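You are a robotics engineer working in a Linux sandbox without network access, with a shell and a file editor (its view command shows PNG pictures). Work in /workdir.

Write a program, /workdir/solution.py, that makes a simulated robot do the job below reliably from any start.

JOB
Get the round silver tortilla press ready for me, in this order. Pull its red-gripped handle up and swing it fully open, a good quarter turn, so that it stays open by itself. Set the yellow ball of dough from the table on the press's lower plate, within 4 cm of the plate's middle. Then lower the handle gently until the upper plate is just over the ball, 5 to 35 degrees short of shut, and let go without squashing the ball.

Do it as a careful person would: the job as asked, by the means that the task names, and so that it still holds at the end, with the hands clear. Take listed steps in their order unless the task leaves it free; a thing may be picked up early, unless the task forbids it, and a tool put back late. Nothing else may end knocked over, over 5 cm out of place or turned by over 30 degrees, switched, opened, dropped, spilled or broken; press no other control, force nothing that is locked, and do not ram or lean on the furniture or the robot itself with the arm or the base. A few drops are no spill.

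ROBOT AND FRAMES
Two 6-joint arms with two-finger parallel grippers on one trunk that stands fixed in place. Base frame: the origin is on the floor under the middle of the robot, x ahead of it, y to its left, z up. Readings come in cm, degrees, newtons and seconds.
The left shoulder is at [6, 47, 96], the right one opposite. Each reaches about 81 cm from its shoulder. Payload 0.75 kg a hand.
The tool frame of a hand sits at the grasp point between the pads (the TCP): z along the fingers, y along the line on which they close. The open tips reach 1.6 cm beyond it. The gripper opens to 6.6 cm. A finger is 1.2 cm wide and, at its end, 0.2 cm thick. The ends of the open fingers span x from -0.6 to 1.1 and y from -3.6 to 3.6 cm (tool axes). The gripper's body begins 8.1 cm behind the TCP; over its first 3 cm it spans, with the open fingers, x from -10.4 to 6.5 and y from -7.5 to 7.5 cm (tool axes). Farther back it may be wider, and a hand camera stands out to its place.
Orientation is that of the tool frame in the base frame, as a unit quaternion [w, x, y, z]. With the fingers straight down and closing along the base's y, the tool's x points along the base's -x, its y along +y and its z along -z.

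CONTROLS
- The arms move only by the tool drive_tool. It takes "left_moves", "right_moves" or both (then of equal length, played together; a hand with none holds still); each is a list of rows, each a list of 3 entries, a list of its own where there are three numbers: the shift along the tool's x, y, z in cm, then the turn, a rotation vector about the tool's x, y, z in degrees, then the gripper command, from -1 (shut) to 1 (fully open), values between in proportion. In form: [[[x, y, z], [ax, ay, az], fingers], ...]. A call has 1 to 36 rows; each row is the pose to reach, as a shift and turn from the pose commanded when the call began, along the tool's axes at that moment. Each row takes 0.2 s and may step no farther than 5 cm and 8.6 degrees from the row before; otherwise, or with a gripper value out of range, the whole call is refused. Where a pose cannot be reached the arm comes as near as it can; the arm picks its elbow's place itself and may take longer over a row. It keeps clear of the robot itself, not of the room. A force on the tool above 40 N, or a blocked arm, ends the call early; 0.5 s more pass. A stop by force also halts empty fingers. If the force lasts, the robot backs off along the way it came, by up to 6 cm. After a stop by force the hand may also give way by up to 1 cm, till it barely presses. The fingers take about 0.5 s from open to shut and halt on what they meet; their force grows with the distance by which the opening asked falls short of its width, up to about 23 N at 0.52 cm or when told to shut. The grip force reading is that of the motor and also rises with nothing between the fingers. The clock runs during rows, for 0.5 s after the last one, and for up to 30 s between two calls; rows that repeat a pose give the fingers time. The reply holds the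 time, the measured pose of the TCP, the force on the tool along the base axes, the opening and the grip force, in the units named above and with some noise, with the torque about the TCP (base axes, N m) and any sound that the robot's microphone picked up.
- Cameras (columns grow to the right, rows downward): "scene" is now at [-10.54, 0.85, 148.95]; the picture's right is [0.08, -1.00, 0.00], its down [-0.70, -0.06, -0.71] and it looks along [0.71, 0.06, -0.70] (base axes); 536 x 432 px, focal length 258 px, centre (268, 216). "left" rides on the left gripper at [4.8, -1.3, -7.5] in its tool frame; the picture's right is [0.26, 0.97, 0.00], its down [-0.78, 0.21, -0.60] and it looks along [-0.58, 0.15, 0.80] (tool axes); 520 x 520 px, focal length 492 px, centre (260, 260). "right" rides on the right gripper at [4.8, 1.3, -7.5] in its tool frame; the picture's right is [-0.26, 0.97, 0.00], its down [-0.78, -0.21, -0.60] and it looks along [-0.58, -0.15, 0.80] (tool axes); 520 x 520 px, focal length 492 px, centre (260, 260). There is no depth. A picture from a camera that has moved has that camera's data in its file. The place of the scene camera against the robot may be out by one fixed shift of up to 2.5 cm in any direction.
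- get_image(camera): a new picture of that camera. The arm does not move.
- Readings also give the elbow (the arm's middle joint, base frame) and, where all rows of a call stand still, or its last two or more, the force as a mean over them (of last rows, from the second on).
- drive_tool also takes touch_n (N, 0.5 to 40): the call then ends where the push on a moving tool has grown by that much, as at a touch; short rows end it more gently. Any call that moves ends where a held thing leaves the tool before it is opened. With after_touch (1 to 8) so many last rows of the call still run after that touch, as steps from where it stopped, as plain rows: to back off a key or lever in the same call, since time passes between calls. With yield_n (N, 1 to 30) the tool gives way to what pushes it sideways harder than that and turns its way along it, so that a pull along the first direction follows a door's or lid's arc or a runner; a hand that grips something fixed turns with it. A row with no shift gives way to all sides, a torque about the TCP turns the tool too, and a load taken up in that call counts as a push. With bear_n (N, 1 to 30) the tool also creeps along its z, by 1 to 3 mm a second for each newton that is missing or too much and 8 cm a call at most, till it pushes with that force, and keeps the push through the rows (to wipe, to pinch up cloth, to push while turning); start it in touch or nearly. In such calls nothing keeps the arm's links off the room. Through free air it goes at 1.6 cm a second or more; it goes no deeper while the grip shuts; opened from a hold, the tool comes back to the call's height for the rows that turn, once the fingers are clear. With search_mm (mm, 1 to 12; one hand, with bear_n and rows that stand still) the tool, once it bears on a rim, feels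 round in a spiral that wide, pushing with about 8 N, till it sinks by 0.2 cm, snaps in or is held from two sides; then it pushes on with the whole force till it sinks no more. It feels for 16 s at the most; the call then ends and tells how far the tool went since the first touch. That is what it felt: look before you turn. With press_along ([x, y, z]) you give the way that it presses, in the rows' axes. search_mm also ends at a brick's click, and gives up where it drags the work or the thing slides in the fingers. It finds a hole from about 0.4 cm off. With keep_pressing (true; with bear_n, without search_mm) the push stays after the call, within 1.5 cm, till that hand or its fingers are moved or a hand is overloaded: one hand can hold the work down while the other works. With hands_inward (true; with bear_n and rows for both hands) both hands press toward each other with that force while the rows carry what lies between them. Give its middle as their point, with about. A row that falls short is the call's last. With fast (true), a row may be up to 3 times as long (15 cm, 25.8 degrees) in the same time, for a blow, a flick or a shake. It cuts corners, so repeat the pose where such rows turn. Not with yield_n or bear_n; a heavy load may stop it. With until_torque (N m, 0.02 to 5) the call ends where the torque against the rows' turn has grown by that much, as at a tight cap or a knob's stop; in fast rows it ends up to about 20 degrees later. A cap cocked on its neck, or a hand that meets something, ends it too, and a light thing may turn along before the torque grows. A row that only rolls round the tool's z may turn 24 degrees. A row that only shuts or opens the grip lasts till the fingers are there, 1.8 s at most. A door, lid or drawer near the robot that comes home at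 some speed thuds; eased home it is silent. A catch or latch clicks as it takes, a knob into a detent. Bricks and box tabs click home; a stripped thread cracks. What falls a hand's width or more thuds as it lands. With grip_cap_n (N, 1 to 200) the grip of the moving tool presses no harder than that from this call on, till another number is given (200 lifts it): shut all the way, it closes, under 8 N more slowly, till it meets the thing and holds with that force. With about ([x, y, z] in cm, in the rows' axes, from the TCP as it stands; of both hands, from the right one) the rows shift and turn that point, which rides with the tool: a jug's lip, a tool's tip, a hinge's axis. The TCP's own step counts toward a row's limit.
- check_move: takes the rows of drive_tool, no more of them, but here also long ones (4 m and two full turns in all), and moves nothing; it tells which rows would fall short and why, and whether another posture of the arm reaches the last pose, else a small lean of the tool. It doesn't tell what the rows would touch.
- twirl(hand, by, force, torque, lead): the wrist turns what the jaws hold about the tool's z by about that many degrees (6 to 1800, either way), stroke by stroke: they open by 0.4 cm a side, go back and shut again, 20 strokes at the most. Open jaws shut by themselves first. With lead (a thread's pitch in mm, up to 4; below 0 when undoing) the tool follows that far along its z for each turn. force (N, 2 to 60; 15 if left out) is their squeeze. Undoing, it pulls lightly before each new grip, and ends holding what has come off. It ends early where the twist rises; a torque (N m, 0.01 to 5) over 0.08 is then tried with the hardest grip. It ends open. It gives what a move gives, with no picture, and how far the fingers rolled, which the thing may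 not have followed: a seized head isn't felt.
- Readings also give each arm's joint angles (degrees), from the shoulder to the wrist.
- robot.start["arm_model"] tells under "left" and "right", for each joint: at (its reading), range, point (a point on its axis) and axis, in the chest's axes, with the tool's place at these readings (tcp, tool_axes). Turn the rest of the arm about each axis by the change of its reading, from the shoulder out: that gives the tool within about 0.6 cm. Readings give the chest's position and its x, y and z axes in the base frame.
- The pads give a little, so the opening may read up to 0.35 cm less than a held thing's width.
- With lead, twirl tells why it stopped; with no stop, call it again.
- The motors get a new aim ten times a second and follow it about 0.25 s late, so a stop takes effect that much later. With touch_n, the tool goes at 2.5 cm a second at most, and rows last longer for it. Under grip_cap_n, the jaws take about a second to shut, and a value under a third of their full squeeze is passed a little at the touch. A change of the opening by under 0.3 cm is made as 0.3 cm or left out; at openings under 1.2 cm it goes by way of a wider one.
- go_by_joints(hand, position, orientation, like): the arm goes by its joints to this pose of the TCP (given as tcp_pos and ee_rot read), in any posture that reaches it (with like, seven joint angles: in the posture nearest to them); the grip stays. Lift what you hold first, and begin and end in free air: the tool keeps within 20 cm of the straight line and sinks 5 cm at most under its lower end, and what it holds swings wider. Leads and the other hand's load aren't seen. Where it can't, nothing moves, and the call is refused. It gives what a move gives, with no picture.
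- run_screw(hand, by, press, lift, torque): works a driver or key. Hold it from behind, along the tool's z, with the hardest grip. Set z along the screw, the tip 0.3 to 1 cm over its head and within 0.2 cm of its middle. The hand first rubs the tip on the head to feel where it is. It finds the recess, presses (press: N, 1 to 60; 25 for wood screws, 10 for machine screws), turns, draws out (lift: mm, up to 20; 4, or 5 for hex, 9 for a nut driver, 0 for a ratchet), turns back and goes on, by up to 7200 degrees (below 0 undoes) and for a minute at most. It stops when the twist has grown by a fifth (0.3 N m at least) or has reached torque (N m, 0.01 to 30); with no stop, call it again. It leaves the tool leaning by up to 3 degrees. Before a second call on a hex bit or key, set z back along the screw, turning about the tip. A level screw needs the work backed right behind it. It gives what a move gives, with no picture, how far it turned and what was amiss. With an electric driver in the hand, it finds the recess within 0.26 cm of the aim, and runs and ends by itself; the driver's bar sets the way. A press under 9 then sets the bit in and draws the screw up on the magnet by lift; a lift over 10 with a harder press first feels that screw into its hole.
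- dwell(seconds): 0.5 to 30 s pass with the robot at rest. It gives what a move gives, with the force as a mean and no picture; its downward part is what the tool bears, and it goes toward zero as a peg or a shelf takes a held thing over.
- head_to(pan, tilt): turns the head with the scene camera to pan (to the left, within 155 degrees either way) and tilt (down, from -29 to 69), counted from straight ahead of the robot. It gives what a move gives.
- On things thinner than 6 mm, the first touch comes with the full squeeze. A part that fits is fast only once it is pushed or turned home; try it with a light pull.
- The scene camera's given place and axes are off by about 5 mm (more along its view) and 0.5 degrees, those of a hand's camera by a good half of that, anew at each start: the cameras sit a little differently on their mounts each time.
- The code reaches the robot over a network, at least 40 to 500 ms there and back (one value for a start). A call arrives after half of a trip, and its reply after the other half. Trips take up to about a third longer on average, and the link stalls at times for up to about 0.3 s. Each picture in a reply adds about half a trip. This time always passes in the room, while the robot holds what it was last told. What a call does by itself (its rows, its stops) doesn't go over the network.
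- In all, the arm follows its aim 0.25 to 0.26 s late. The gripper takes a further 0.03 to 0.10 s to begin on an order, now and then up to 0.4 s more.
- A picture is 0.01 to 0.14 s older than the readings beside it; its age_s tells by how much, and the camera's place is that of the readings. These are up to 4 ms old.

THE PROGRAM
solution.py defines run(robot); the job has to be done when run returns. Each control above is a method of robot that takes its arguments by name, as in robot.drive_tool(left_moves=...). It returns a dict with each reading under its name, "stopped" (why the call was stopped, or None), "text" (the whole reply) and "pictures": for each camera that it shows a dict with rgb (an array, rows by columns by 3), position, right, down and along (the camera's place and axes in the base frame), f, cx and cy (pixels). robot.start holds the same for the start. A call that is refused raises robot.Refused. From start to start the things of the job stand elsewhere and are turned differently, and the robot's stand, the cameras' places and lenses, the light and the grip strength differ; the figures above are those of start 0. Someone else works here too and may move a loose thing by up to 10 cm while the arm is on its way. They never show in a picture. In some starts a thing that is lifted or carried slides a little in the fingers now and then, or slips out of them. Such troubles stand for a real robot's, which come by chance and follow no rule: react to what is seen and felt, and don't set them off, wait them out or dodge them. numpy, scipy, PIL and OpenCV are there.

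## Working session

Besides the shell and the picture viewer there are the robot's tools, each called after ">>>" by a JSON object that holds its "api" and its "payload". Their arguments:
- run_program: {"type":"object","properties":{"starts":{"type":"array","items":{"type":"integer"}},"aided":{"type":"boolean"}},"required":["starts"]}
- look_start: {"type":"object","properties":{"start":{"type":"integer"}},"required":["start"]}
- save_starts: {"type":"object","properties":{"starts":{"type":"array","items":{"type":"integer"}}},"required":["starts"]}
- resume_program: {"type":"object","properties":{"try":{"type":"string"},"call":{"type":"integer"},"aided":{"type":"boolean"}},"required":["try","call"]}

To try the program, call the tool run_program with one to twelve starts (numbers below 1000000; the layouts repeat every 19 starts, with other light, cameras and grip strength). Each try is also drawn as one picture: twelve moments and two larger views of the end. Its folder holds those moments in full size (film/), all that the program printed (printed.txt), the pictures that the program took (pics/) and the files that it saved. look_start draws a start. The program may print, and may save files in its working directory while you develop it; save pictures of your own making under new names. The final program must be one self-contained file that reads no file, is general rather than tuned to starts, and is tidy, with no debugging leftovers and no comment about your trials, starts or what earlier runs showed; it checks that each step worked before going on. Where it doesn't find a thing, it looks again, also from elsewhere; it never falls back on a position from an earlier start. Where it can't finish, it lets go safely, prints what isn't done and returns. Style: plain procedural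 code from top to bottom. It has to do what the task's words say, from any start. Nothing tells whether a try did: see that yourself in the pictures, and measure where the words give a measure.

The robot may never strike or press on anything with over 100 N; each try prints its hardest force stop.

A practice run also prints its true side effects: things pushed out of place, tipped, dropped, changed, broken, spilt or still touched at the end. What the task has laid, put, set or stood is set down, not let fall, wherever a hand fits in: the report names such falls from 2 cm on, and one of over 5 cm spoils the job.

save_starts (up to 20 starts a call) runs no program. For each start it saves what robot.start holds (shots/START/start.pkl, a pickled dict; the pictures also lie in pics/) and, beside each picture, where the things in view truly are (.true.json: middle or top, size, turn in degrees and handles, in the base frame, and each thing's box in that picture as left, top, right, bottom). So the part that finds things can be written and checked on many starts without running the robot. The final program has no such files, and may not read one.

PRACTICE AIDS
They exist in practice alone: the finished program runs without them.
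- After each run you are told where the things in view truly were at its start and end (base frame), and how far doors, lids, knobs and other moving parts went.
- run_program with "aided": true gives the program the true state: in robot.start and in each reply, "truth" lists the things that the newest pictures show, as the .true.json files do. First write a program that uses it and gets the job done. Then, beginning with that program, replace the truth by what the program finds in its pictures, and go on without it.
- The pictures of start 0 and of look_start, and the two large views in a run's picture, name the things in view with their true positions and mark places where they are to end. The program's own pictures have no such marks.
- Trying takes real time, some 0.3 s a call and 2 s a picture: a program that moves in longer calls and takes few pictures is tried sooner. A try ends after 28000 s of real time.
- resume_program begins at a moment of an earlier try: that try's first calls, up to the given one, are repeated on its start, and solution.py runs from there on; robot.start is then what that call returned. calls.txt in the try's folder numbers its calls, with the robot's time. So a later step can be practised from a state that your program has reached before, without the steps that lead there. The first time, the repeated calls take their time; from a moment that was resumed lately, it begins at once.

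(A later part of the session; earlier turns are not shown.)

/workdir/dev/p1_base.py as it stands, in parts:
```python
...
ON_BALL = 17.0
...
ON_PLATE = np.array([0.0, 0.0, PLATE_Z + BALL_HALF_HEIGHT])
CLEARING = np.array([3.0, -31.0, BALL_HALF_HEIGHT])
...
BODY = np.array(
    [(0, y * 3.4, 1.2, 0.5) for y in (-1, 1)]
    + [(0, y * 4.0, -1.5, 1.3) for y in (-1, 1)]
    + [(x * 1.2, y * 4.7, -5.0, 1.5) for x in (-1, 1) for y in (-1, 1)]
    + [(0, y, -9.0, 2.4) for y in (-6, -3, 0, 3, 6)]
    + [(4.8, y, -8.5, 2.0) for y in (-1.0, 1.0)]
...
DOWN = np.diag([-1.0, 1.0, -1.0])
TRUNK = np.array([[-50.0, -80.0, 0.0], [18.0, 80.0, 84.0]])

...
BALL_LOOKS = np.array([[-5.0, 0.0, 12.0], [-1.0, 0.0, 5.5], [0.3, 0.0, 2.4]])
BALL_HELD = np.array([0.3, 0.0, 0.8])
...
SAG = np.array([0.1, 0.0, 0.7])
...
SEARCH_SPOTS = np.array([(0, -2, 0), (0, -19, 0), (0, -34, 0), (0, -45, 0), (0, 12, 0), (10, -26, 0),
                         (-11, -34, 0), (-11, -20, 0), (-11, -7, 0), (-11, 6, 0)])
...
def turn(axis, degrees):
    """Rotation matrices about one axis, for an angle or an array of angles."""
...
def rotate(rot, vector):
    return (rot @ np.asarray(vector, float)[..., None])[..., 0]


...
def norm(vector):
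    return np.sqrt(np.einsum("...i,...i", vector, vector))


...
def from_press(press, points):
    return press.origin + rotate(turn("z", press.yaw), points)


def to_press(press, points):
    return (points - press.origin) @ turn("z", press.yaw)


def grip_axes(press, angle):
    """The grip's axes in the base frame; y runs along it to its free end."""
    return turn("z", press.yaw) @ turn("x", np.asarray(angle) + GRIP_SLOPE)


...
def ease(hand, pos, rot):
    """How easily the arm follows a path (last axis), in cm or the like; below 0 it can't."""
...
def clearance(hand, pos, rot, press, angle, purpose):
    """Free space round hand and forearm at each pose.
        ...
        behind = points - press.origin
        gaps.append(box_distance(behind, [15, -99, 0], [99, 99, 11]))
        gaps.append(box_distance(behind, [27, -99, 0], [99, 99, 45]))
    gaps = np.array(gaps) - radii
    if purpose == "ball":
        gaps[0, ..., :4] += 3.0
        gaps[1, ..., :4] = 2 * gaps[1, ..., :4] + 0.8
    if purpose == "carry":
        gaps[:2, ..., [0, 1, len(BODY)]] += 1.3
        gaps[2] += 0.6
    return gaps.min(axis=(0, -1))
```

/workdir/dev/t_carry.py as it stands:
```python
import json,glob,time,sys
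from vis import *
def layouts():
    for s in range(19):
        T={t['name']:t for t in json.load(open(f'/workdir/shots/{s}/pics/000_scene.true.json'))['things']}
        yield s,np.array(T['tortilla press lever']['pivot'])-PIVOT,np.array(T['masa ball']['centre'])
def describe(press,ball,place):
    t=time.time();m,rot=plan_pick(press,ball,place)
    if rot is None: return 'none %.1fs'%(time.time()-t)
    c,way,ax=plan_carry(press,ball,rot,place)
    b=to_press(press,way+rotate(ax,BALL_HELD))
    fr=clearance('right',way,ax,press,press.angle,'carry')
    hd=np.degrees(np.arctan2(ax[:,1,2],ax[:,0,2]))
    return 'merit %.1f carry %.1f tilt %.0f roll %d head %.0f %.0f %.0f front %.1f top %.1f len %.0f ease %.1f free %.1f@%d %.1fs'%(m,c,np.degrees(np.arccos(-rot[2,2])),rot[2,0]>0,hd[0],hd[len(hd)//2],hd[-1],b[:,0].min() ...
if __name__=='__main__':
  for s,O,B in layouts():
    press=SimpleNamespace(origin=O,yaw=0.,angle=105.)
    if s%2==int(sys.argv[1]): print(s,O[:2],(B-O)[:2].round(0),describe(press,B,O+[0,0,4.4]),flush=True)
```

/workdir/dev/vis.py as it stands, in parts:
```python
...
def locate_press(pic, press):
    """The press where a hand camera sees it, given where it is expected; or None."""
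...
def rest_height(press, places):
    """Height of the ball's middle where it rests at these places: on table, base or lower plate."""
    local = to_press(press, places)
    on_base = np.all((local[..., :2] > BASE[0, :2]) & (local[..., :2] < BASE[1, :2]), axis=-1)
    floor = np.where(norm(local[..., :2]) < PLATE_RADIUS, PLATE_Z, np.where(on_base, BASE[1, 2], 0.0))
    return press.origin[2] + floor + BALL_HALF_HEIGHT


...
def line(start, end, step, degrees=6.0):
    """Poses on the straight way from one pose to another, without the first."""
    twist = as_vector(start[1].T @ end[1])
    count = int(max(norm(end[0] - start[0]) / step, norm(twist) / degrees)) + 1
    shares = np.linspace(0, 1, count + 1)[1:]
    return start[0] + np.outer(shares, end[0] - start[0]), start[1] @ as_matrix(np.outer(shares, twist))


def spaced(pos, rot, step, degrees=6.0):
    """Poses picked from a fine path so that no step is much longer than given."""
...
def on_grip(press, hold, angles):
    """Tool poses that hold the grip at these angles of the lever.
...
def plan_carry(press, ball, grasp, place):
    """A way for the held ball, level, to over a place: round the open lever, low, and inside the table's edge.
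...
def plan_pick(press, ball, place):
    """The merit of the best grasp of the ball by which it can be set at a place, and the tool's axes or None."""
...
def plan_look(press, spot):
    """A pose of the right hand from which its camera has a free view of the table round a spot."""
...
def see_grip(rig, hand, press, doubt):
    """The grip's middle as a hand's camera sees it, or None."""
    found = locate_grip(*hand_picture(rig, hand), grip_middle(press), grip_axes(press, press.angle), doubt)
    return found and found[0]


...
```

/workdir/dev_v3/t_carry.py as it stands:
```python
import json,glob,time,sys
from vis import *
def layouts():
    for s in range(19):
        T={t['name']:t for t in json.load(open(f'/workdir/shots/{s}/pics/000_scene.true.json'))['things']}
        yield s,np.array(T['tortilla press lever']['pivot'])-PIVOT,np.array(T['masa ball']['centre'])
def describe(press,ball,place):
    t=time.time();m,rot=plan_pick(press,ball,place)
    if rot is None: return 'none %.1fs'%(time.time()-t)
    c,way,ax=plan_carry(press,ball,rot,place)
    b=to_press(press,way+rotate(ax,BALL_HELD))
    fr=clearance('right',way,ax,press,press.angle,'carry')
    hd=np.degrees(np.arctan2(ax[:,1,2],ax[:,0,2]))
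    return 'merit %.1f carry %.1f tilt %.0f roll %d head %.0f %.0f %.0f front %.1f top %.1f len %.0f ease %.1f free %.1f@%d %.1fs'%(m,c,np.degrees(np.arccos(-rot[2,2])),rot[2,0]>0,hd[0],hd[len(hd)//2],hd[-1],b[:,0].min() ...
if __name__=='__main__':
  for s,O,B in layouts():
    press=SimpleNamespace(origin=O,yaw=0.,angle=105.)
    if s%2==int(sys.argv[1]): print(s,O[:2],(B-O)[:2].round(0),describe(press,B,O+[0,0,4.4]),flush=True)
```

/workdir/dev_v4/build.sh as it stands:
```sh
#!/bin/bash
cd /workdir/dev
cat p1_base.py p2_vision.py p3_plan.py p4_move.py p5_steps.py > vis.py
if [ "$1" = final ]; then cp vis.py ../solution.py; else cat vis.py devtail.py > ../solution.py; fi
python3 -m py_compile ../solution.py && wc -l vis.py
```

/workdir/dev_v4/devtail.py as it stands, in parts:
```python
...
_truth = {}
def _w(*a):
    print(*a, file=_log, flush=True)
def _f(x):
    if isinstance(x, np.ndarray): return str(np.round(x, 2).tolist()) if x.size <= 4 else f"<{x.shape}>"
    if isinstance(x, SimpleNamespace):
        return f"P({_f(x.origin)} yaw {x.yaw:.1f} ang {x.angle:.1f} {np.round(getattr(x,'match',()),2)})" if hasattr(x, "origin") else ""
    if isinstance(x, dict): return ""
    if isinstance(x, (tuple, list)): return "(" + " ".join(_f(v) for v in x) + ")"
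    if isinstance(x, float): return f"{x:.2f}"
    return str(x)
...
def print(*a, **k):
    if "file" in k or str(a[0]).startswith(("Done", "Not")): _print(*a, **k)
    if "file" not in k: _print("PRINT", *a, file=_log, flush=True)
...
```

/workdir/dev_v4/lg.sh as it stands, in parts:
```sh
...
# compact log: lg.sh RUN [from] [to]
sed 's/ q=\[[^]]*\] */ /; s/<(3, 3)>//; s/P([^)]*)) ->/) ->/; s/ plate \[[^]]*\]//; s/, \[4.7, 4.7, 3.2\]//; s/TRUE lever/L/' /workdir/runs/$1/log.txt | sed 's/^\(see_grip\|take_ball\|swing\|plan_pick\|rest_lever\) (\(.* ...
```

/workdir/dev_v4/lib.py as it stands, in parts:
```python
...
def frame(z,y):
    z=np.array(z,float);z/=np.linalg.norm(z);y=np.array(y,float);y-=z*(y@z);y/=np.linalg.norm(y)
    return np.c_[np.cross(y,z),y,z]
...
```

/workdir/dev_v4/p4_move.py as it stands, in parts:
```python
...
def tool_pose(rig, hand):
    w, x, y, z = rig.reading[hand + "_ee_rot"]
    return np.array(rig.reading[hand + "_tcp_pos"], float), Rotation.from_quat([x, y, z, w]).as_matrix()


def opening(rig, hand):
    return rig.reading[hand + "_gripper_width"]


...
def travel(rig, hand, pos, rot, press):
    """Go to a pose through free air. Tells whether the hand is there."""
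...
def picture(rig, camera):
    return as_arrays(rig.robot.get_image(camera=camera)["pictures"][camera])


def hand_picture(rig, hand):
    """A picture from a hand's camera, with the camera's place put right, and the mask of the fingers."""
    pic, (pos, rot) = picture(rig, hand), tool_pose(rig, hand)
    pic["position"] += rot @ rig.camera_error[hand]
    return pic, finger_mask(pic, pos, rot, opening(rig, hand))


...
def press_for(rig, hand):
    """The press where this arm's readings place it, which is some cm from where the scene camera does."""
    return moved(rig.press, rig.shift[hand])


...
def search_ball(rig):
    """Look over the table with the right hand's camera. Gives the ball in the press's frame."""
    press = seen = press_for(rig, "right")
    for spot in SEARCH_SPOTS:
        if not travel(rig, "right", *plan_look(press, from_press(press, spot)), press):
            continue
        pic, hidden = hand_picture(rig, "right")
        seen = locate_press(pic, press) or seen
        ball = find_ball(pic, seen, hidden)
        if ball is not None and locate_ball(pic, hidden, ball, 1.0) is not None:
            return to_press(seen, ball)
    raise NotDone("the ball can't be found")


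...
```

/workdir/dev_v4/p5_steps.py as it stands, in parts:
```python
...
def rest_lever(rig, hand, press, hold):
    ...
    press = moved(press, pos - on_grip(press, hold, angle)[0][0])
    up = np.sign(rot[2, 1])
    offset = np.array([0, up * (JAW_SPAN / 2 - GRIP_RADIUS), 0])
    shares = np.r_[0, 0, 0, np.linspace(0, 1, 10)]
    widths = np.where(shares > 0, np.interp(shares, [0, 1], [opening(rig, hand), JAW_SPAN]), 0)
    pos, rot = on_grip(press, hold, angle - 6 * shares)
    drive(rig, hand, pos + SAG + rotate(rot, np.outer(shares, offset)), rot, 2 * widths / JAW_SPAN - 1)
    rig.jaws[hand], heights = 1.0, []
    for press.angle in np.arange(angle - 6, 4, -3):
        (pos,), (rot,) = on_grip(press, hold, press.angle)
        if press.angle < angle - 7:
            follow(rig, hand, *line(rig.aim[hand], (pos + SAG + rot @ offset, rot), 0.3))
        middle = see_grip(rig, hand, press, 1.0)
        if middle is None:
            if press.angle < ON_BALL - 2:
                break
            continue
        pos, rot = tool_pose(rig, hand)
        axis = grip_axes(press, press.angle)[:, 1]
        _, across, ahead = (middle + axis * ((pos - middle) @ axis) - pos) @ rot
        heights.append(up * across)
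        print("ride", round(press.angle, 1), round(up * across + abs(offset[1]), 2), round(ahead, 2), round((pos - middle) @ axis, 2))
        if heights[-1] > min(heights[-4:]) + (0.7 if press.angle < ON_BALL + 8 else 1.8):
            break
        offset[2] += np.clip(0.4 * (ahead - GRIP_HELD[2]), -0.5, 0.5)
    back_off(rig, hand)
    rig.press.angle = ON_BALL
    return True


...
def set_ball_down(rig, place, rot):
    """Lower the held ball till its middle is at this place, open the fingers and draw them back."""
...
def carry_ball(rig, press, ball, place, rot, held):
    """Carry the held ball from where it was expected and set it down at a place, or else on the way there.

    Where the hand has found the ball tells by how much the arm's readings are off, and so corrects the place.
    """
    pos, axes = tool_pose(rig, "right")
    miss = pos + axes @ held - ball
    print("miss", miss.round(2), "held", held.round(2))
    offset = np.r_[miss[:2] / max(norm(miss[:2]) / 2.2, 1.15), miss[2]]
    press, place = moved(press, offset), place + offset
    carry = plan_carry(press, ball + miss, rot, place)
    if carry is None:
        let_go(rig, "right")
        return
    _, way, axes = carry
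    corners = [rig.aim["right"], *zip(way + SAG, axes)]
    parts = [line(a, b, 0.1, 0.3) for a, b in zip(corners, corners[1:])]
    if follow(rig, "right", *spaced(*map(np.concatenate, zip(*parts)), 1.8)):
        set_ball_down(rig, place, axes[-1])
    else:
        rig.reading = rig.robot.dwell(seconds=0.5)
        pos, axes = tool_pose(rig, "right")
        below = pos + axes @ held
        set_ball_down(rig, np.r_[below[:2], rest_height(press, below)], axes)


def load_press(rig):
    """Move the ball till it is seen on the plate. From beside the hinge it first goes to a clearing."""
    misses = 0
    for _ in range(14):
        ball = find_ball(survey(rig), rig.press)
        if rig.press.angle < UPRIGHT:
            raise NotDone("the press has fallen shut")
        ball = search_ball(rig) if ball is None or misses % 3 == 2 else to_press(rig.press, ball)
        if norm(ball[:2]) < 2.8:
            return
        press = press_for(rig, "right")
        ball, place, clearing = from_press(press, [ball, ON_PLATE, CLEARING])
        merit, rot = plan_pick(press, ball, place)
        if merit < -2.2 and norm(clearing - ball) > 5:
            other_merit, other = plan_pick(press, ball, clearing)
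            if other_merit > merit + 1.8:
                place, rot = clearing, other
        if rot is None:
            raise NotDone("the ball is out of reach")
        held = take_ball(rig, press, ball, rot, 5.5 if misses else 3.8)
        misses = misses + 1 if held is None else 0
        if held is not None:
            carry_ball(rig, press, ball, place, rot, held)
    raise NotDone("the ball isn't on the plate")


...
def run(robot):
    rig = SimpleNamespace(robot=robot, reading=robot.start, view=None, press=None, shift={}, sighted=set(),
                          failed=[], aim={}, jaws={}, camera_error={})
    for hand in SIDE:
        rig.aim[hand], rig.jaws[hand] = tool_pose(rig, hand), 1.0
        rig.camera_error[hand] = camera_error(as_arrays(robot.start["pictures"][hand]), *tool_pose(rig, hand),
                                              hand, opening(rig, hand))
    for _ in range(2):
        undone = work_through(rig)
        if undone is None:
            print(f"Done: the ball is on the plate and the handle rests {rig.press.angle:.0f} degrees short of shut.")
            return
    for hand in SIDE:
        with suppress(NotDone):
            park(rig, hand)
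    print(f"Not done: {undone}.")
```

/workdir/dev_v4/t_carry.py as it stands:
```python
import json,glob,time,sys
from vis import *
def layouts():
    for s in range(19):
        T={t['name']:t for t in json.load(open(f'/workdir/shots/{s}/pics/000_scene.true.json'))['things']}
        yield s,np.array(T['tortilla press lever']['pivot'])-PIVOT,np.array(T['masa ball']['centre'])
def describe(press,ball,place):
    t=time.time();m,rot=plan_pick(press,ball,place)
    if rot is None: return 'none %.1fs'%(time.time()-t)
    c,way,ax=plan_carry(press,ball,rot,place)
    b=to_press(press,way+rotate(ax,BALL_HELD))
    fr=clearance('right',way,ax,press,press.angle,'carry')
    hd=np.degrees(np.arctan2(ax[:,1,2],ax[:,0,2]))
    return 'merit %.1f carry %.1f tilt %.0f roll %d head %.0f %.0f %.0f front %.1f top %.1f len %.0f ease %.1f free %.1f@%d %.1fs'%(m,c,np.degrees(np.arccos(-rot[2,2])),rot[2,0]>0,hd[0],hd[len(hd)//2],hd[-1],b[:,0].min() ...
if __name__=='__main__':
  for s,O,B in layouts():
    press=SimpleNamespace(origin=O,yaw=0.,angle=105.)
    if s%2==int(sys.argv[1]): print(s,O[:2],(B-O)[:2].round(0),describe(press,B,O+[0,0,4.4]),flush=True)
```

```bash
cd /workdir/dev; cat > t_kind.py <<'E'
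import sys
from t_carry import *
def kinds(press,ball,place):
    tilt, heading, roll = np.array(list(itertools.product((12, 23, 31, 38, 46), range(0, 360, 15), (0, 180)))).T
    rot = turn("z", heading) @ turn("y", -tilt) @ DOWN @ turn("z", roll)
    backs = np.vstack([BALL_LOOKS, BALL_HELD])
    rots = np.broadcast_to(rot[:, None], (len(rot), len(backs), 3, 3))
    pos = ball - rotate(rots, backs)
    e=ease("right", pos, rots);c=clearance("right", pos, rots, press, press.angle, "ball").min(axis=1)
    spare = np.minimum(e,c)
    liking = np.minimum(spare - 2.0, 0) + 0.3 * np.cos(np.radians(heading)) - 0.005 * abs(tilt - 26)
    for kind in itertools.product(sorted(set(tilt)), (0,180)):
        i = np.argmax(np.where((tilt == kind[0]) & (roll == kind[1]), liking, -np.inf))
        carry = plan_carry(press, ball, rot[i], place) if spare[i] > 0 else None
        print('  ',int(kind[0]),kind[1],'head',heading[i],'ease %.1f clear %.1f liking %.1f'%(e[i],c[i],liking[i]),carry and '%.1f'%carry[0])
if __name__=='__main__':
  for s,O,B in layouts():
    if s not in (2,18): continue
    press=SimpleNamespace(origin=O,yaw=0.,angle=105.)
    print(s,B-O);kinds(press,B,O+ON_PLATE)
    print('clearing',describe(press,B,O+CLEARING))
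E
python3 t_kind.py
```

```text
2 [ -3.8 -21.2   1.6]
   12 0 head 150 ease 7.2 clear 0.1 liking -2.2 None
   12 180 head 90 ease 5.0 clear -1.0 liking -3.1 None
   23 0 head 135 ease 7.3 clear 1.6 liking -0.7 -4.7
   23 180 head 15 ease 1.3 clear 0.1 liking -1.6 -1.6
   31 0 head 120 ease 7.2 clear 2.2 liking -0.2 None
   31 180 head 75 ease 2.3 clear 2.6 liking 0.1 None
   38 0 head 75 ease 3.7 clear 2.9 liking 0.0 None
   38 180 head 75 ease 3.8 clear 2.8 liking 0.0 None
   46 0 head 75 ease 2.1 clear 2.8 liking -0.0 None
   46 180 head 60 ease 3.0 clear 0.7 liking -1.2 None
clearing merit -0.1 carry -0.2 tilt 31 roll 1 head 75 76 78 front -3.8 top 1.2 len 12 ease 2.4 free 1.6@16 2.5s
18 [ -4.8 -21.2   1.6]
   12 0 head 135 ease 7.9 clear 0.3 liking -2.0 None
   12 180 head 75 ease 4.6 clear -0.3 liking -2.3 None
   23 0 head 135 ease 6.4 clear 1.6 liking -0.7 None
   23 180 head 105 ease 7.3 clear 1.1 liking -1.0 None
   31 0 head 90 ease 6.0 clear 2.0 liking -0.0 None
   31 180 head 75 ease 3.7 clear 3.2 liking 0.1 None
   38 0 head 60 ease 3.1 clear 3.5 liking 0.1 None
   38 180 head 60 ease 3.1 clear 2.8 liking 0.1 None
   46 0 head 75 ease 3.2 clear 2.8 liking -0.0 None
   46 180 head 45 ease 1.4 clear 0.7 liking -1.2 None
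clearing merit -0.1 carry -0.2 tilt 38 roll 0 head 60 60 60 front -4.8 top 1.2 len 13 ease 2.9 free 1.6@16 2.8s
```

```bash
cd /workdir/dev; cat > t_map.py <<'E'
import sys
from vis import *
ys=(-30,-22,-15,-7,0,7)
for px,py in [[(33,0),(43,5)],[(38,-5),(48,-5)]][int(sys.argv[1])]:
    O=np.array([px,py,76.]);press=SimpleNamespace(origin=O,yaw=0.,angle=105.)
    print(px,py,'columns y:',ys)
    for x in (-13.5,-11.2):
        row=[]
        for y in ys:
            B=O+[x,y,1.6];C=O+CLEARING
            m,r=plan_pick(press,B,O+ON_PLATE);t='p'
            if m<-2.2:
                m2,r2=plan_pick(press,B,C)
                if m2>m+1.8: m,r,t=m2,r2,'c'
            row.append('     --       ' if r is None else '%s%4.1f t%2.0f h%4.0f'%(t,m,np.degrees(np.arccos(-r[2,2])),np.degrees(np.arctan2(r[1,2],r[0,2]))))
        print('%5.1f'%x,' | '.join(row),flush=True)
E
python3 t_map.py 0 >/tmp/a.txt & python3 t_map.py 1 > /tmp/b.txt; wait; cat /tmp/a.txt /tmp/b.txt
```

```text
33 0 columns y: (-30, -22, -15, -7, 0, 7)
-13.5      --        |      --        |      --        |      --        |      --        |      --       
-11.2 c-0.5 t23 h 165 | c-0.7 t46 h 165 |      --        |      --        | p-0.7 t12 h 180 | p-1.7 t12 h 165
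43 5 columns y: (-30, -22, -15, -7, 0, 7)
-13.5 p-1.4 t23 h -60 | c-0.1 t23 h -30 | c-0.5 t31 h  90 | p-0.4 t23 h  30 | p-0.2 t23 h  30 | p-0.2 t23 h  60
-11.2 p-0.7 t38 h -60 | p-1.0 t31 h -30 | c-0.4 t46 h  75 | p-0.1 t23 h   0 | p-0.0 t23 h   0 | p-0.9 t31 h  30
38 -5 columns y: (-30, -22, -15, -7, 0, 7)
-13.5 c-0.5 t31 h 120 | c-0.6 t31 h 120 | c-0.7 t38 h 120 | p-1.0 t23 h-120 | p-0.7 t23 h 180 | p-0.6 t23 h 135
-11.2 c-0.1 t12 h -45 | c-0.4 t23 h 105 | c-0.6 t38 h 105 | p-1.1 t12 h   0 | p-0.7 t12 h 165 | p-0.6 t23 h 150
48 -5 columns y: (-30, -22, -15, -7, 0, 7)
-13.5 p-0.7 t31 h -45 | p-0.6 t38 h -45 | p-0.5 t38 h -45 | p-0.1 t23 h -30 | p-0.1 t23 h   0 | p-0.1 t23 h   0
-11.2 p-0.5 t31 h -30 | p-0.4 t31 h -30 | p-1.6 t46 h -30 | p-0.1 t31 h   0 | p-0.0 t31 h   0 | p-0.0 t23 h   0
```

```bash
cd /workdir/dev; cat > t_k2.py <<'E'
from t_kind import *
O=np.array([33,0,76.]);press=SimpleNamespace(origin=O,yaw=0.,angle=105.)
for b,pl in (((-12.8,-7,2.2),ON_PLATE),((-11.2,-7,1.6),ON_PLATE),((-11.2,-15,1.6),CLEARING),((-13,-28,1.6),CLEARING)):
    print(b);kinds(press,O+b,O+pl)
E
python3 t_k2.py
```

```text
(-12.8, -7, 2.2)
   12 0 head 0 ease 8.1 clear -1.4 liking -3.2 None
   12 180 head 180 ease 7.9 clear -0.7 liking -3.1 None
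   23 0 head 0 ease 8.2 clear -1.5 liking -3.2 None
   23 180 head 0 ease 8.1 clear -1.5 liking -3.2 None
   31 0 head 210 ease -0.3 clear -1.4 liking -3.7 None
   31 180 head 225 ease 2.6 clear -1.1 liking -3.3 None
   38 0 head 0 ease 7.2 clear -2.0 liking -3.8 None
   38 180 head 225 ease 0.9 clear -0.8 liking -3.0 None
   46 0 head 90 ease 2.0 clear -1.5 liking -3.6 None
   46 180 head 90 ease 3.1 clear -1.6 liking -3.7 None
(-11.2, -7, 1.6)
   12 0 head 0 ease 7.9 clear -0.2 liking -2.0 None
   12 180 head 0 ease 7.8 clear -0.5 liking -2.3 None
   23 0 head 225 ease -0.0 clear -0.4 liking -2.6 None
   23 180 head 225 ease 4.3 clear -0.0 liking -2.3 None
   31 0 head 285 ease -1.3 clear -1.5 liking -3.4 None
   31 180 head 225 ease 2.3 clear 0.1 liking -2.1 None
   38 0 head 0 ease 7.3 clear -2.0 liking -3.8 None
   38 180 head 225 ease 0.6 clear 0.0 liking -2.2 None
   46 0 head 0 ease 5.9 clear -2.0 liking -3.8 None
   46 180 head 90 ease 3.5 clear -2.2 liking -4.3 None
(-11.2, -15, 1.6)
   12 0 head 345 ease 6.6 clear -1.1 liking -2.8 None
   12 180 head 15 ease 4.4 clear -1.5 liking -3.3 None
   23 0 head 345 ease 7.6 clear -1.6 liking -3.3 None
   23 180 head 0 ease 5.7 clear -1.5 liking -3.2 None
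   31 0 head 120 ease 5.6 clear -0.9 liking -3.1 None
   31 180 head 120 ease 5.6 clear -0.9 liking -3.1 None
   38 0 head 120 ease 5.3 clear -0.6 liking -2.8 None
   38 180 head 120 ease 6.9 clear -0.7 liking -2.9 None
   46 0 head 135 ease 4.0 clear -0.1 liking -2.4 None
   46 180 head 120 ease 8.1 clear -0.2 liking -2.4 None
(-13, -28, 1.6)
   12 0 head 180 ease 3.7 clear 0.2 liking -2.1 None
   12 180 head 180 ease 6.5 clear 0.8 liking -1.5 None
   23 0 head 180 ease 2.5 clear 1.1 liking -1.2 None
   23 180 head 180 ease 7.9 clear 1.6 liking -0.7 None
   31 0 head 180 ease 1.8 clear 1.0 liking -1.3 None
   31 180 head 180 ease 9.0 clear 1.2 liking -1.1 None
   38 0 head 180 ease 1.4 clear 1.0 liking -1.3 None
   38 180 head 180 ease 10.0 clear 1.5 liking -0.9 None
   46 0 head 180 ease 1.0 clear 1.0 liking -1.4 None
   46 180 head 180 ease 10.5 clear 0.7 liking -1.7 None
```

```bash
cd /workdir/dev; cat > ed.py <<'E'
def sub(f,a,b):
    s=open(f).read();assert s.count(a)==1,(f,a,s.count(a));open(f,'w').write(s.replace(a,b))
E
python3 - <<'E'
from ed import sub
sub('p1_base.py','[18.0, 80.0, 84.0]','[17.8, 80.0, 83.5]')
sub('p1_base.py','''        gaps[:2, ..., [0, 1, len(BODY)]] += 1.3
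        gaps[2] += 0.6
''','''        gaps[:3, ..., [0, 1, len(BODY)]] += 1.3
''')
sub('p4_move.py','''    press = seen = press_for(rig, "right")
    for spot in SEARCH_SPOTS:
        if not travel(rig, "right", *plan_look(press, from_press(press, spot)), press):
            continue
        pic, hidden = hand_picture(rig, "right")
        seen = locate_press(pic, press) or seen
''','''    press = press_for(rig, "right")
    for spot in SEARCH_SPOTS[np.argsort(norm(SEARCH_SPOTS - rig.last_ball))]:
        if not travel(rig, "right", *plan_look(press, from_press(press, spot)), press):
            continue
        pic, hidden = hand_picture(rig, "right")
        seen = (norm(spot) < 20 and locate_press(pic, press)) or press
''')
sub('p4_move.py','''"""Look over the table with the right hand's camera. Gives the ball in the press's frame."""''',
'''"""Look over the table with the right hand's camera, first where the ball last was.

    Gives the ball's place in the press's frame.
    """''')
sub('p5_steps.py','''    if follow(rig, "right", *spaced(*map(np.concatenate, zip(*parts)), 1.8)):
        set_ball_down(rig, place, axes[-1])
    else:
        rig.reading = rig.robot.dwell(seconds=0.5)
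        pos, axes = tool_pose(rig, "right")
        below = pos + axes @ held
        set_ball_down(rig, np.r_[below[:2], rest_height(press, below)], axes)
''','''    rot = axes[-1]
    if not follow(rig, "right", *spaced(*map(np.concatenate, zip(*parts)), 1.8)):
        rig.reading = rig.robot.dwell(seconds=0.5)
        pos, rot = tool_pose(rig, "right")
        place = pos + rot @ held
        place[2] = rest_height(press, place)
    rig.last_ball = to_press(press, place)
    set_ball_down(rig, place, rot)
''')
sub('p5_steps.py','''    print("miss", miss.round(2), "held", held.round(2))
''','')
sub('p5_steps.py','''        if norm(ball[:2]) < 2.8:
            return
        press = press_for(rig, "right")
''','''        if norm(ball[:2]) < 2.8:
            return
        press, rig.last_ball = press_for(rig, "right"), ball
''')
sub('p5_steps.py','''failed=[], aim={}, jaws={}, camera_error={})''','''last_ball=CLEARING, failed=[], aim={}, jaws={}, camera_error={})''')
E
cat >> devtail.py <<'E'
_CHUNK = True
_follow = follow
def follow(rig, hand, pos, rot):
    if not (_CHUNK and hand == "right" and opening(rig, hand) > 3.5 and rig.jaws[hand] < 0): return _follow(rig, hand, pos, rot)
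    for i in range(0, len(pos), 3):
        if not _follow(rig, hand, pos[i:i+3], rot[i:i+3]): return False
        picture(rig, hand); B = _truth["masa ball"]["centre"]
        _w("TRACK aim", _f(rig.aim[hand][0]), "err", _f(tool_pose(rig, hand)[0] - rig.aim[hand][0]), "true ball", B, "bottom %.1f" % (B[2] - 77.6))
    return True
E
./build.sh
```

```text
1217 vis.py
```

>>> {"api": "run_program", "payload": {"starts": [31,26,28,1020], "aided": true}}

```text
start 31: the program ran to its end; ended at 275 s after 150 calls; force stops 0; side effects: none; picture: runs/022_start31/film.png
truly, at the start (base frame, cm): tortilla press lever middle [33.0, 1.6, 80.6], turned to -0.0 degrees (shut 0.0, open 105.0); masa ball middle [37.4, -28.6, 77.6], turned 148.0 degrees; tortilla press plate top [33.0, 0.0, 78.8], turned 180.0 degrees; tortilla press middle [33.0, -0.2, 79.5], turned 180.0 degrees; dried corn canister middle [52.0, -63.5, 81.5], turned -90.0 degrees; spoon middle [53.0, -49.0, 76.4], turned -180.0 degrees
truly, at the end (base frame, cm): tortilla press lever middle [33.0, 1.0, 83.7], turned to 15.2 degrees (shut 0.0, open 105.0); spoon middle [53.0, -49.0, 76.4], turned -180.0 degrees; plantain chunk middle [55.7, 46.6, 78.7], turned 90.0 degrees; dried corn canister middle [52.0, -63.5, 81.5], turned -90.0 degrees; plantain chunk middle [58.0, 50.7, 78.7], turned 90.0 degrees; orange half middle [54.0, 27.5, 78.9], turned 90.0 degrees; side plate middle [58.0, 48.0, 76.6], turned 90.0 degrees; plantain chunk middle [60.4, 46.7, 78.7], turned 90.0 degrees
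truly, parts that move: tortilla press lever turns from 0 (shut) to 105 (open) degrees: -0 at the start, -0 to 105 on the way, 15.2 at the end
Done: the ball is on the plate and the handle rests 14 degrees short of shut.

start 26: the program ran to its end; ended at 258 s after 134 calls; force stops 0; side effects: none; picture: runs/022_start26/film.png
truly, at the start (base frame, cm): tortilla press lever middle [38.0, 6.6, 80.6], turned to -0.0 degrees (shut 0.0, open 105.0); masa ball middle [41.9, -21.6, 77.6], turned 24.0 degrees; tortilla press plate top [38.0, 5.0, 78.8], turned 180.0 degrees; tortilla press middle [38.0, 4.8, 79.5], turned 180.0 degrees
truly, at the end (base frame, cm): tortilla press lever middle [38.0, 6.1, 83.6], turned to 14.7 degrees (shut 0.0, open 105.0); masa ball middle [38.0, 6.4, 80.4], turned 14.0 degrees; dried corn canister middle [57.0, -58.5, 81.5], turned -90.0 degrees; spoon middle [58.0, -44.0, 76.4], turned -180.0 degrees
truly, parts that move: tortilla press lever turns from 0 (shut) to 105 (open) degrees: -0 at the start, -0 to 105 on the way, 14.7 at the end
Done: the ball is on the plate and the handle rests 13 degrees short of shut.

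start 28: the program ran to its end; ended at 257 s after 129 calls; force stops 0; side effects: none; picture: runs/022_start28/film.png
truly, at the start (base frame, cm): tortilla press lever middle [48.0, -3.4, 80.6], turned to -0.0 degrees (shut 0.0, open 105.0); masa ball middle [43.6, -39.2, 77.6], turned -28.0 degrees; tortilla press plate top [48.0, -5.0, 78.8], turned 180.0 degrees
truly, at the end (base frame, cm): tortilla press lever middle [48.0, -4.0, 83.8], turned to 15.8 degrees (shut 0.0, open 105.0)
truly, parts that move: tortilla press lever turns from 0 (shut) to 105 (open) degrees: -0 at the start, -0 to 105 on the way, 15.8 at the end
Done: the ball is on the plate and the handle rests 16 degrees short of shut.

start 1020: the program ran to its end; ended at 234 s after 135 calls; force stops 0; side effects: none; picture: runs/022_start1020/film.png
truly, at the start (base frame, cm): tortilla press lever middle [38.0, -3.4, 80.6], turned to -0.0 degrees (shut 0.0, open 105.0); masa ball middle [45.4, -35.5, 77.6], turned 64.0 degrees; tortilla press plate top [38.0, -5.0, 78.8], turned 180.0 degrees; tortilla press middle [38.0, -5.2, 79.5], turned 180.0 degrees
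truly, at the end (base frame, cm): tortilla press lever middle [38.0, -4.0, 83.7], turned to 15.1 degrees (shut 0.0, open 105.0); spoon middle [58.0, -54.0, 76.4], turned -180.0 degrees
truly, parts that move: tortilla press lever turns from 0 (shut) to 105 (open) degrees: -0 at the start, -0 to 105 on the way, 15.1 at the end
Done: the ball is on the plate and the handle rests 14 degrees short of shut.
```

```bash
cd /workdir/dev; for r in ../runs/022*; do echo $r; grep "TRACK\|^plan_pick\|^set_ball\|^take_ball" $r/log.txt | sed 's/P([^)]*)//' | cut -c1-120; done; cat summ.py
```

```text
../runs/022_start1020
plan_pick ( [46.47, -34.88, 76.15] [38.92, -3.64, 78.95]) -> (-1.80 <(3, 3)>)
take_ball (  [46.47, -34.88, 76.15] <(3, 3)> 3.80) -> [0.13, -0.12, 0.76]
TRACK aim [43.28, -34.05, 79.95] err [-0.12, -0.17, -0.81] true ball [43.7, -34.3, 78.6] bottom 1.0
TRACK aim [39.78, -31.82, 80.31] err [-0.03, -0.19, -0.78] true ball [40.3, -32.1, 79.0] bottom 1.4
TRACK aim [35.79, -29.27, 80.72] err [-0.05, -0.0, -0.53] true ball [36.4, -29.3, 79.7] bottom 2.1
TRACK aim [31.12, -26.29, 81.2] err [0.06, 0.03, -0.49] true ball [31.9, -26.3, 80.3] bottom 2.7
TRACK aim [26.13, -23.1, 81.71] err [0.08, -0.17, -0.39] true ball [27.0, -23.3, 80.9] bottom 3.3
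TRACK aim [24.9, -17.66, 82.0] err [-0.0, -0.25, 0.37] true ball [25.6, -17.9, 82.0] bottom 4.4
TRACK aim [25.15, -11.83, 82.19] err [0.31, -0.34, 0.36] true ball [26.1, -12.2, 82.2] bottom 4.6
TRACK aim [27.35, -7.94, 82.37] err [0.04, -0.34, 0.28] true ball [28.1, -8.4, 82.3] bottom 4.7
TRACK aim [31.58, -6.23, 82.56] err [-0.02, -0.1, 0.33] true ball [32.2, -6.4, 82.5] bottom 4.9
TRACK aim [35.27, -4.74, 82.71] err [-0.13, -0.11, 0.3] true ball [35.7, -4.9, 82.6] bottom 5.0
TRACK aim [37.52, -3.83, 82.81] err [0.02, -0.15, 0.28] true ball [38.1, -4.0, 82.7] bottom 5.1
set_ball_down ( [38.01, -3.84, 80.29] <(3, 3)>) -> None
../runs/022_start26
plan_pick ( [41.81, -20.03, 76.88] [38.01, 6.97, 79.68]) -> (-1.51 <(3, 3)>)
take_ball (  [41.81, -20.03, 76.88] <(3, 3)> 3.80) -> None
plan_pick ( [36.14, -26.04, 76.88] [37.97, 7.02, 79.68]) -> (-1.52 <(3, 3)>)
take_ball (  [36.14, -26.04, 76.88] <(3, 3)> 5.50) -> [0.31, -0.04, 0.88]
TRACK aim [35.55, -24.7, 80.23] err [-0.36, -0.65, -0.93] true ball [35.6, -26.0, 78.6] bottom 1.0
TRACK aim [34.61, -20.58, 80.27] err [-0.1, -0.35, -0.07] true ball [34.9, -21.5, 79.4] bottom 1.8
TRACK aim [32.05, -16.66, 81.09] err [0.08, -0.36, -0.18] true ball [32.5, -17.6, 80.2] bottom 2.6
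TRACK aim [28.27, -12.67, 82.47] err [0.11, -0.46, -0.08] true ball [28.7, -13.7, 81.4] bottom 3.8
TRACK aim [25.62, -7.75, 83.37] err [0.18, -0.54, -0.09] true ball [26.1, -8.8, 82.3] bottom 4.7
TRACK aim [25.94, -1.82, 83.07] err [0.2, -0.53, -0.19] true ball [26.3, -3.0, 81.6] bottom 4.0
TRACK aim [27.27, 2.86, 82.87] err [-0.05, -0.36, -0.38] true ball [27.4, 1.9, 81.2] bottom 3.6
TRACK aim [31.73, 4.4, 82.93] err [-0.12, -0.46, -0.52] true ball [31.8, 3.5, 81.1] bottom 3.5
TRACK aim [35.56, 5.72, 82.98] err [-0.1, -0.33, -0.61] true ball [35.7, 4.9, 81.1] bottom 3.5
TRACK aim [37.84, 6.5, 83.01] err [-0.09, -0.22, -0.55] true ball [37.9, 5.7, 81.2] bottom 3.6
set_ball_down ( [37.9, 6.51, 80.27] <(3, 3)>) -> None
../runs/022_start28
plan_pick ( [43.83, -39.78, 75.85] [47.83, -4.98, 78.65]) -> (-0.60 <(3, 3)>)
take_ball (  [43.83, -39.78, 75.85] <(3, 3)> 3.80) -> [0.21, -0.03, 0.74]
TRACK aim [41.94, -38.27, 79.72] err [0.04, 0.11, -0.69] true ball [42.9, -37.3, 78.9] bottom 1.3
TRACK aim [40.02, -34.44, 79.62] err [-0.06, 0.12, -0.6] true ball [40.9, -33.4, 78.9] bottom 1.3
TRACK aim [38.2, -29.59, 79.63] err [-0.24, -0.15, -0.21] true ball [38.7, -28.9, 79.3] bottom 1.7
TRACK aim [36.14, -24.1, 79.64] err [-0.01, -0.11, 0.19] true ball [36.8, -23.3, 79.8] bottom 2.2
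TRACK aim [35.83, -18.15, 80.86] err [-0.03, -0.15, 0.19] true ball [36.4, -17.5, 81.1] bottom 3.5
TRACK aim [35.98, -12.57, 82.21] err [-0.04, -0.18, 0.23] true ball [36.5, -12.1, 82.6] bottom 5.0
TRACK aim [40.28, -9.65, 82.35] err [-0.27, -0.26, 0.17] true ball [40.5, -9.3, 82.7] bottom 5.1
TRACK aim [43.85, -7.22, 82.47] err [-0.18, -0.17, 0.15] true ball [44.1, -6.9, 82.7] bottom 5.1
TRACK aim [46.93, -5.13, 82.57] err [-0.1, -0.06, 0.14] true ball [47.2, -4.7, 82.7] bottom 5.1
set_ball_down ( [47.08, -5.14, 79.86] <(3, 3)>) -> None
../runs/022_start31
plan_pick ( [39.73, -29.54, 77.3] [34.94, -0.1, 80.1]) -> (-1.61 <(3, 3)>)
take_ball (  [39.73, -29.54, 77.3] <(3, 3)> 3.80) -> [0.4, 0.06, 0.85]
TRACK aim [36.43, -28.2, 80.72] err [0.11, -0.11, -0.49] true ball [36.7, -27.5, 77.6] bottom 0.0
set_ball_down ( [32.92, -26.45, 77.55] <(3, 3)>) -> None
plan_pick ( [37.81, -27.72, 77.3] [34.94, -0.08, 80.1]) -> (-1.56 <(3, 3)>)
take_ball (  [37.81, -27.72, 77.3] <(3, 3)> 3.80) -> [0.28, 0.02, 0.84]
TRACK aim [36.63, -27.71, 80.37] err [-0.03, -0.28, -0.58] true ball [35.7, -27.0, 79.0] bottom 1.4
TRACK aim [33.05, -25.59, 81.21] err [0.02, -0.3, -0.58] true ball [32.2, -25.0, 79.9] bottom 2.3
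TRACK aim [28.81, -23.09, 82.19] err [-0.19, -0.6, -0.72] true ball [27.8, -22.8, 80.8] bottom 3.2
TRACK aim [24.0, -20.26, 83.31] err [0.03, -0.71, -0.64] true ball [23.2, -20.1, 81.9] bottom 4.3
TRACK aim [22.43, -15.1, 83.61] err [-0.12, -0.62, 0.14] true ball [21.6, -14.8, 83.0] bottom 5.4
TRACK aim [22.52, -9.1, 83.49] err [0.03, -0.5, 0.26] true ball [21.9, -8.7, 83.0] bottom 5.4
TRACK aim [23.64, -4.35, 83.38] err [-0.14, -0.29, 0.13] true ball [22.9, -3.7, 82.7] bottom 5.1
TRACK aim [27.97, -2.46, 83.27] err [-0.06, -0.28, 0.1] true ball [27.5, -1.9, 82.6] bottom 5.0
TRACK aim [31.69, -0.84, 83.18] err [-0.13, -0.18, -0.1] true ball [31.2, -0.2, 82.3] bottom 4.7
TRACK aim [33.91, 0.13, 83.13] err [-0.02, -0.21, -0.07] true ball [33.6, 0.7, 82.3] bottom 4.7
set_ball_down ( [33.94, 0.04, 80.39] <(3, 3)>) -> None
import re,glob,sys,numpy as np
for f in sorted(sum((glob.glob(f'../runs/{g}/log.txt') for g in sys.argv[1:]),[])):
    L=open(f).read().split('\n');ev=[];P=None;last=None
    for l in L:
        m=re.match(r'(find_press|locate_press) .*-> P\((\[[^]]*\]).* ang ([-\d.]+)',l)
        if m:
            P=np.array(eval(m[2]))
            if m[1]=='find_press': ev.append('A%.0f'%float(m[3]))
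        if l.startswith('find_press') and l.endswith('None'): ev.append('NOPRESS')
        m=re.match(r'find_ball .*-> (\[.*\])',l)
        if m: last=(np.array(eval(m[1]))-P)[:2].round(1);ev.append('b(%.0f,%.0f)'%tuple(last))
        if l.startswith('find_ball') and l.endswith('None'): ev.append('noball')
        if 'left the tool' in l: ev.append('SLIP')
        elif 'stopped' in l: ev.append('STOP')
        if 'heard' in l: ev.append('HEARD:'+re.search(r"heard: ([^']*)",l)[1])
        if 'out of reach' in l: ev.append('REACH')
        for k in ('take_grip','take_ball','see_grip'):
            if l.startswith(k) and l.endswith('None'): ev.append(k+'-')
        for k in ('settle','travel','swing','rest_lever'):
            if l.startswith(k) and l.endswith('False'): ev.append(k+'-')
        if l.startswith('search_ball'): ev.append('search')
        if l.startswith('set_ball_down'): ev.append('set')
    F=max(np.linalg.norm(eval(m[1])) for l in L if (m:=re.search(r' F=(\[[^]]*\])',l)))
    print(f[8:-8],' '.join(ev),'| last',last,'Fmax %.0f'%F)
```

```bash
cd /workdir/dev; python3 - <<'E'
from ed import sub
sub('p5_steps.py','''    corners = [rig.aim["right"], *zip(way + SAG, axes)]
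''','''    # The arm sags as it draws in, but hardly as it passes the lever, where the ball is highest.
    sag = np.interp(np.linspace(0, 1, len(way)), [0.25, 0.5, 1.0], [1.0, 0.0, 0.8])
    corners = [rig.aim["right"], *zip(way + np.outer(sag, SAG), axes)]
''')
sub('p5_steps.py','''    for press.angle in np.arange(angle - 6, 4, -3):
        (pos,), (rot,) = on_grip(press, hold, press.angle)
        if press.angle < angle - 7:
            follow(rig, hand, *line(rig.aim[hand], (pos + SAG + rot @ offset, rot), 0.3))
        middle = see_grip(rig, hand, press, 1.0)
        if middle is None:
            if press.angle < ON_BALL - 2:
                break
            continue
        pos, rot = tool_pose(rig, hand)
        axis = grip_axes(press, press.angle)[:, 1]
        _, across, ahead = (middle + axis * ((pos - middle) @ axis) - pos) @ rot
        heights.append(up * across)
        print("ride", round(press.angle, 1), round(up * across + abs(offset[1]), 2), round(ahead, 2), round((pos - middle) @ axis, 2))
        if heights[-1] > min(heights[-4:]) + (0.7 if press.angle < ON_BALL + 8 else 1.8):
''','''    for number, angle in enumerate(np.arange(angle - 6, 4, -3)):
        press.angle = angle
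        (pos,), (rot,) = on_grip(press, hold, angle)
        if number > 0:
            follow(rig, hand, *line(rig.aim[hand], (pos + SAG + rot @ offset, rot), 0.3))
        middle = see_grip(rig, hand, press, 1.0)
        if middle is None:
            if angle < ON_BALL - 2:
                break
            continue
        pos, rot = tool_pose(rig, hand)
        axis = grip_axes(press, angle)[:, 1]
        _, across, ahead = (middle + axis * ((pos - middle) @ axis) - pos) @ rot
        heights.append(up * across)
        if heights[-1] > min(heights[-4:]) + (0.7 if angle < ON_BALL + 8 else 1.8):
''')
sub('devtail.py','_CHUNK = True','_CHUNK = False')
E
./build.sh
```

```text
1219 vis.py
```

>>> {"api": "run_program", "payload": {"starts": [1019,19,1002,22,18,2], "aided": true}}

```text
start 1019: the program ran to its end; ended at 301 s after 140 calls; force stops 0; side effects: none; picture: runs/023_start1019/film.png
truly, at the start (base frame, cm): tortilla press lever middle [33.0, 1.6, 80.6], turned to -0.0 degrees (shut 0.0, open 105.0); masa ball middle [37.4, -28.6, 77.6], turned 148.0 degrees; tortilla press plate top [33.0, 0.0, 78.8], turned 180.0 degrees; tortilla press middle [33.0, -0.2, 79.5], turned 180.0 degrees; dried corn canister middle [52.0, -63.5, 81.5], turned -90.0 degrees; spoon middle [53.0, -49.0, 76.4], turned -180.0 degrees
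truly, at the end (base frame, cm): tortilla press lever middle [33.0, 1.0, 83.9], turned to 16.1 degrees (shut 0.0, open 105.0); spoon middle [53.0, -49.0, 76.4], turned -180.0 degrees; plantain chunk middle [55.7, 46.6, 78.7], turned 90.0 degrees; dried corn canister middle [52.0, -63.5, 81.5], turned -90.0 degrees; plantain chunk middle [58.0, 50.7, 78.7], turned 90.0 degrees; orange half middle [54.0, 27.5, 78.9], turned 90.0 degrees; side plate middle [58.0, 48.0, 76.6], turned 90.0 degrees; plantain chunk middle [60.4, 46.7, 78.7], turned 90.0 degrees; side plate middle [57.0, -34.0, 76.6], turned 90.0 degrees
truly, parts that move: tortilla press lever turns from 0 (shut) to 105 (open) degrees: -0 at the start, -0 to 105 on the way, 16.1 at the end
Done: the ball is on the plate and the handle rests 16 degrees short of shut.

start 19: the program ran to its end; ended at 284 s after 117 calls; force stops 0; side effects: none; picture: runs/023_start19/film.png
truly, at the start (base frame, cm): tortilla press lever middle [43.0, 1.6, 80.6], turned to -0.0 degrees (shut 0.0, open 105.0); masa ball middle [50.5, -34.7, 77.6], turned 137.0 degrees; tortilla press plate top [43.0, 0.0, 78.8], turned -180.0 degrees; tortilla press middle [43.0, -0.2, 79.5], turned -180.0 degrees
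truly, at the end (base frame, cm): tortilla press lever middle [43.0, 1.2, 83.4], turned to 13.8 degrees (shut 0.0, open 105.0)
truly, parts that move: tortilla press lever turns from 0 (shut) to 105 (open) degrees: -0 at the start, -0 to 105 on the way, 13.8 at the end
Done: the ball is on the plate and the handle rests 13 degrees short of shut.

start 1002: the program ran to its end; ended at 262 s after 119 calls; force stops 0; side effects: none; picture: runs/023_start1002/film.png
truly, at the start (base frame, cm): tortilla press lever middle [38.0, 1.6, 80.6], turned to -0.0 degrees (shut 0.0, open 105.0); masa ball middle [43.8, -17.8, 77.6], turned -102.0 degrees; tortilla press plate top [38.0, 0.0, 78.8], turned 180.0 degrees; tortilla press middle [38.0, -0.2, 79.5], turned 180.0 degrees
truly, at the end (base frame, cm): tortilla press lever middle [38.0, 1.1, 83.5], turned to 14.4 degrees (shut 0.0, open 105.0); masa ball middle [37.6, 1.6, 80.4], turned -178.0 degrees; tortilla press plate top [38.0, 0.0, 78.8], turned -180.0 degrees; spoon middle [58.0, -49.0, 76.4], turned -180.0 degrees; plantain chunk middle [60.7, 46.6, 78.7], turned 90.0 degrees; dried corn canister middle [57.0, -63.5, 81.5], turned -90.0 degrees
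truly, parts that move: tortilla press lever turns from 0 (shut) to 105 (open) degrees: -0 at the start, -0 to 105 on the way, 14.4 at the end
Done: the ball is on the plate and the handle rests 12 degrees short of shut.

start 22: the program ran to its end; ended at 299 s after 138 calls; force stops 0; side effects: none; picture: runs/023_start22/film.png
truly, at the start (base frame, cm): tortilla press lever middle [33.0, 1.6, 80.6], turned to -0.0 degrees (shut 0.0, open 105.0); masa ball middle [41.1, -18.2, 77.6], turned 54.0 degrees; tortilla press plate top [33.0, 0.0, 78.8], turned 180.0 degrees; dried corn canister middle [52.0, -63.5, 81.5], turned -90.0 degrees; spoon middle [53.0, -49.0, 76.4], turned -180.0 degrees
truly, at the end (base frame, cm): tortilla press lever middle [33.0, 0.9, 84.0], turned to 16.6 degrees (shut 0.0, open 105.0); spoon middle [53.0, -49.0, 76.4], turned -180.0 degrees; plantain chunk middle [55.7, 46.6, 78.7], turned 90.0 degrees; dried corn canister middle [52.0, -63.5, 81.5], turned -90.0 degrees; plantain chunk middle [58.0, 50.7, 78.7], turned 90.0 degrees; orange half middle [54.0, 27.5, 78.9], turned 90.0 degrees; side plate middle [58.0, 48.0, 76.6], turned 90.0 degrees; plantain chunk middle [60.4, 46.7, 78.7], turned 90.0 degrees
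truly, parts that move: tortilla press lever turns from 0 (shut) to 105 (open) degrees: -0 at the start, -0 to 105 on the way, 16.6 at the end
Done: the ball is on the plate and the handle rests 15 degrees short of shut.

start 18: the program ran to its end; ended at 223 s after 110 calls; force stops 0; side effects: none; picture: runs/023_start18/film.png
truly, at the start (base frame, cm): tortilla press lever middle [43.0, -3.4, 80.6], turned to -0.0 degrees (shut 0.0, open 105.0); masa ball middle [38.2, -26.2, 77.6], turned 168.0 degrees; tortilla press plate top [43.0, -5.0, 78.8], turned -180.0 degrees; tortilla press middle [43.0, -5.2, 79.5], turned -180.0 degrees
truly, at the end (base frame, cm): tortilla press lever middle [43.0, -4.0, 83.7], turned to 15.4 degrees (shut 0.0, open 105.0)
truly, parts that move: tortilla press lever turns from 0 (shut) to 105 (open) degrees: -0 at the start, -0 to 105 on the way, 15.4 at the end
Done: the ball is on the plate and the handle rests 16 degrees short of shut.

start 2: the program ran to its end; ended at 272 s after 121 calls; force stops 0; side effects: none; picture: runs/023_start2/film.png
truly, at the start (base frame, cm): tortilla press lever middle [38.0, 1.6, 80.6], turned to -0.0 degrees (shut 0.0, open 105.0); masa ball middle [34.2, -21.2, 77.6], turned -32.0 degrees; tortilla press plate top [38.0, 0.0, 78.8], turned 180.0 degrees; tortilla press middle [38.0, -0.2, 79.5], turned 180.0 degrees
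truly, at the end (base frame, cm): tortilla press lever middle [38.0, 1.0, 83.9], turned to 16.2 degrees (shut 0.0, open 105.0); spoon middle [58.0, -49.0, 76.4], turned -180.0 degrees; dried corn canister middle [57.0, -63.5, 81.5], turned -90.0 degrees
truly, parts that move: tortilla press lever turns from 0 (shut) to 105 (open) degrees: -0 at the start, -0 to 105 on the way, 16.2 at the end
Done: the ball is on the plate and the handle rests 15 degrees short of shut.
```

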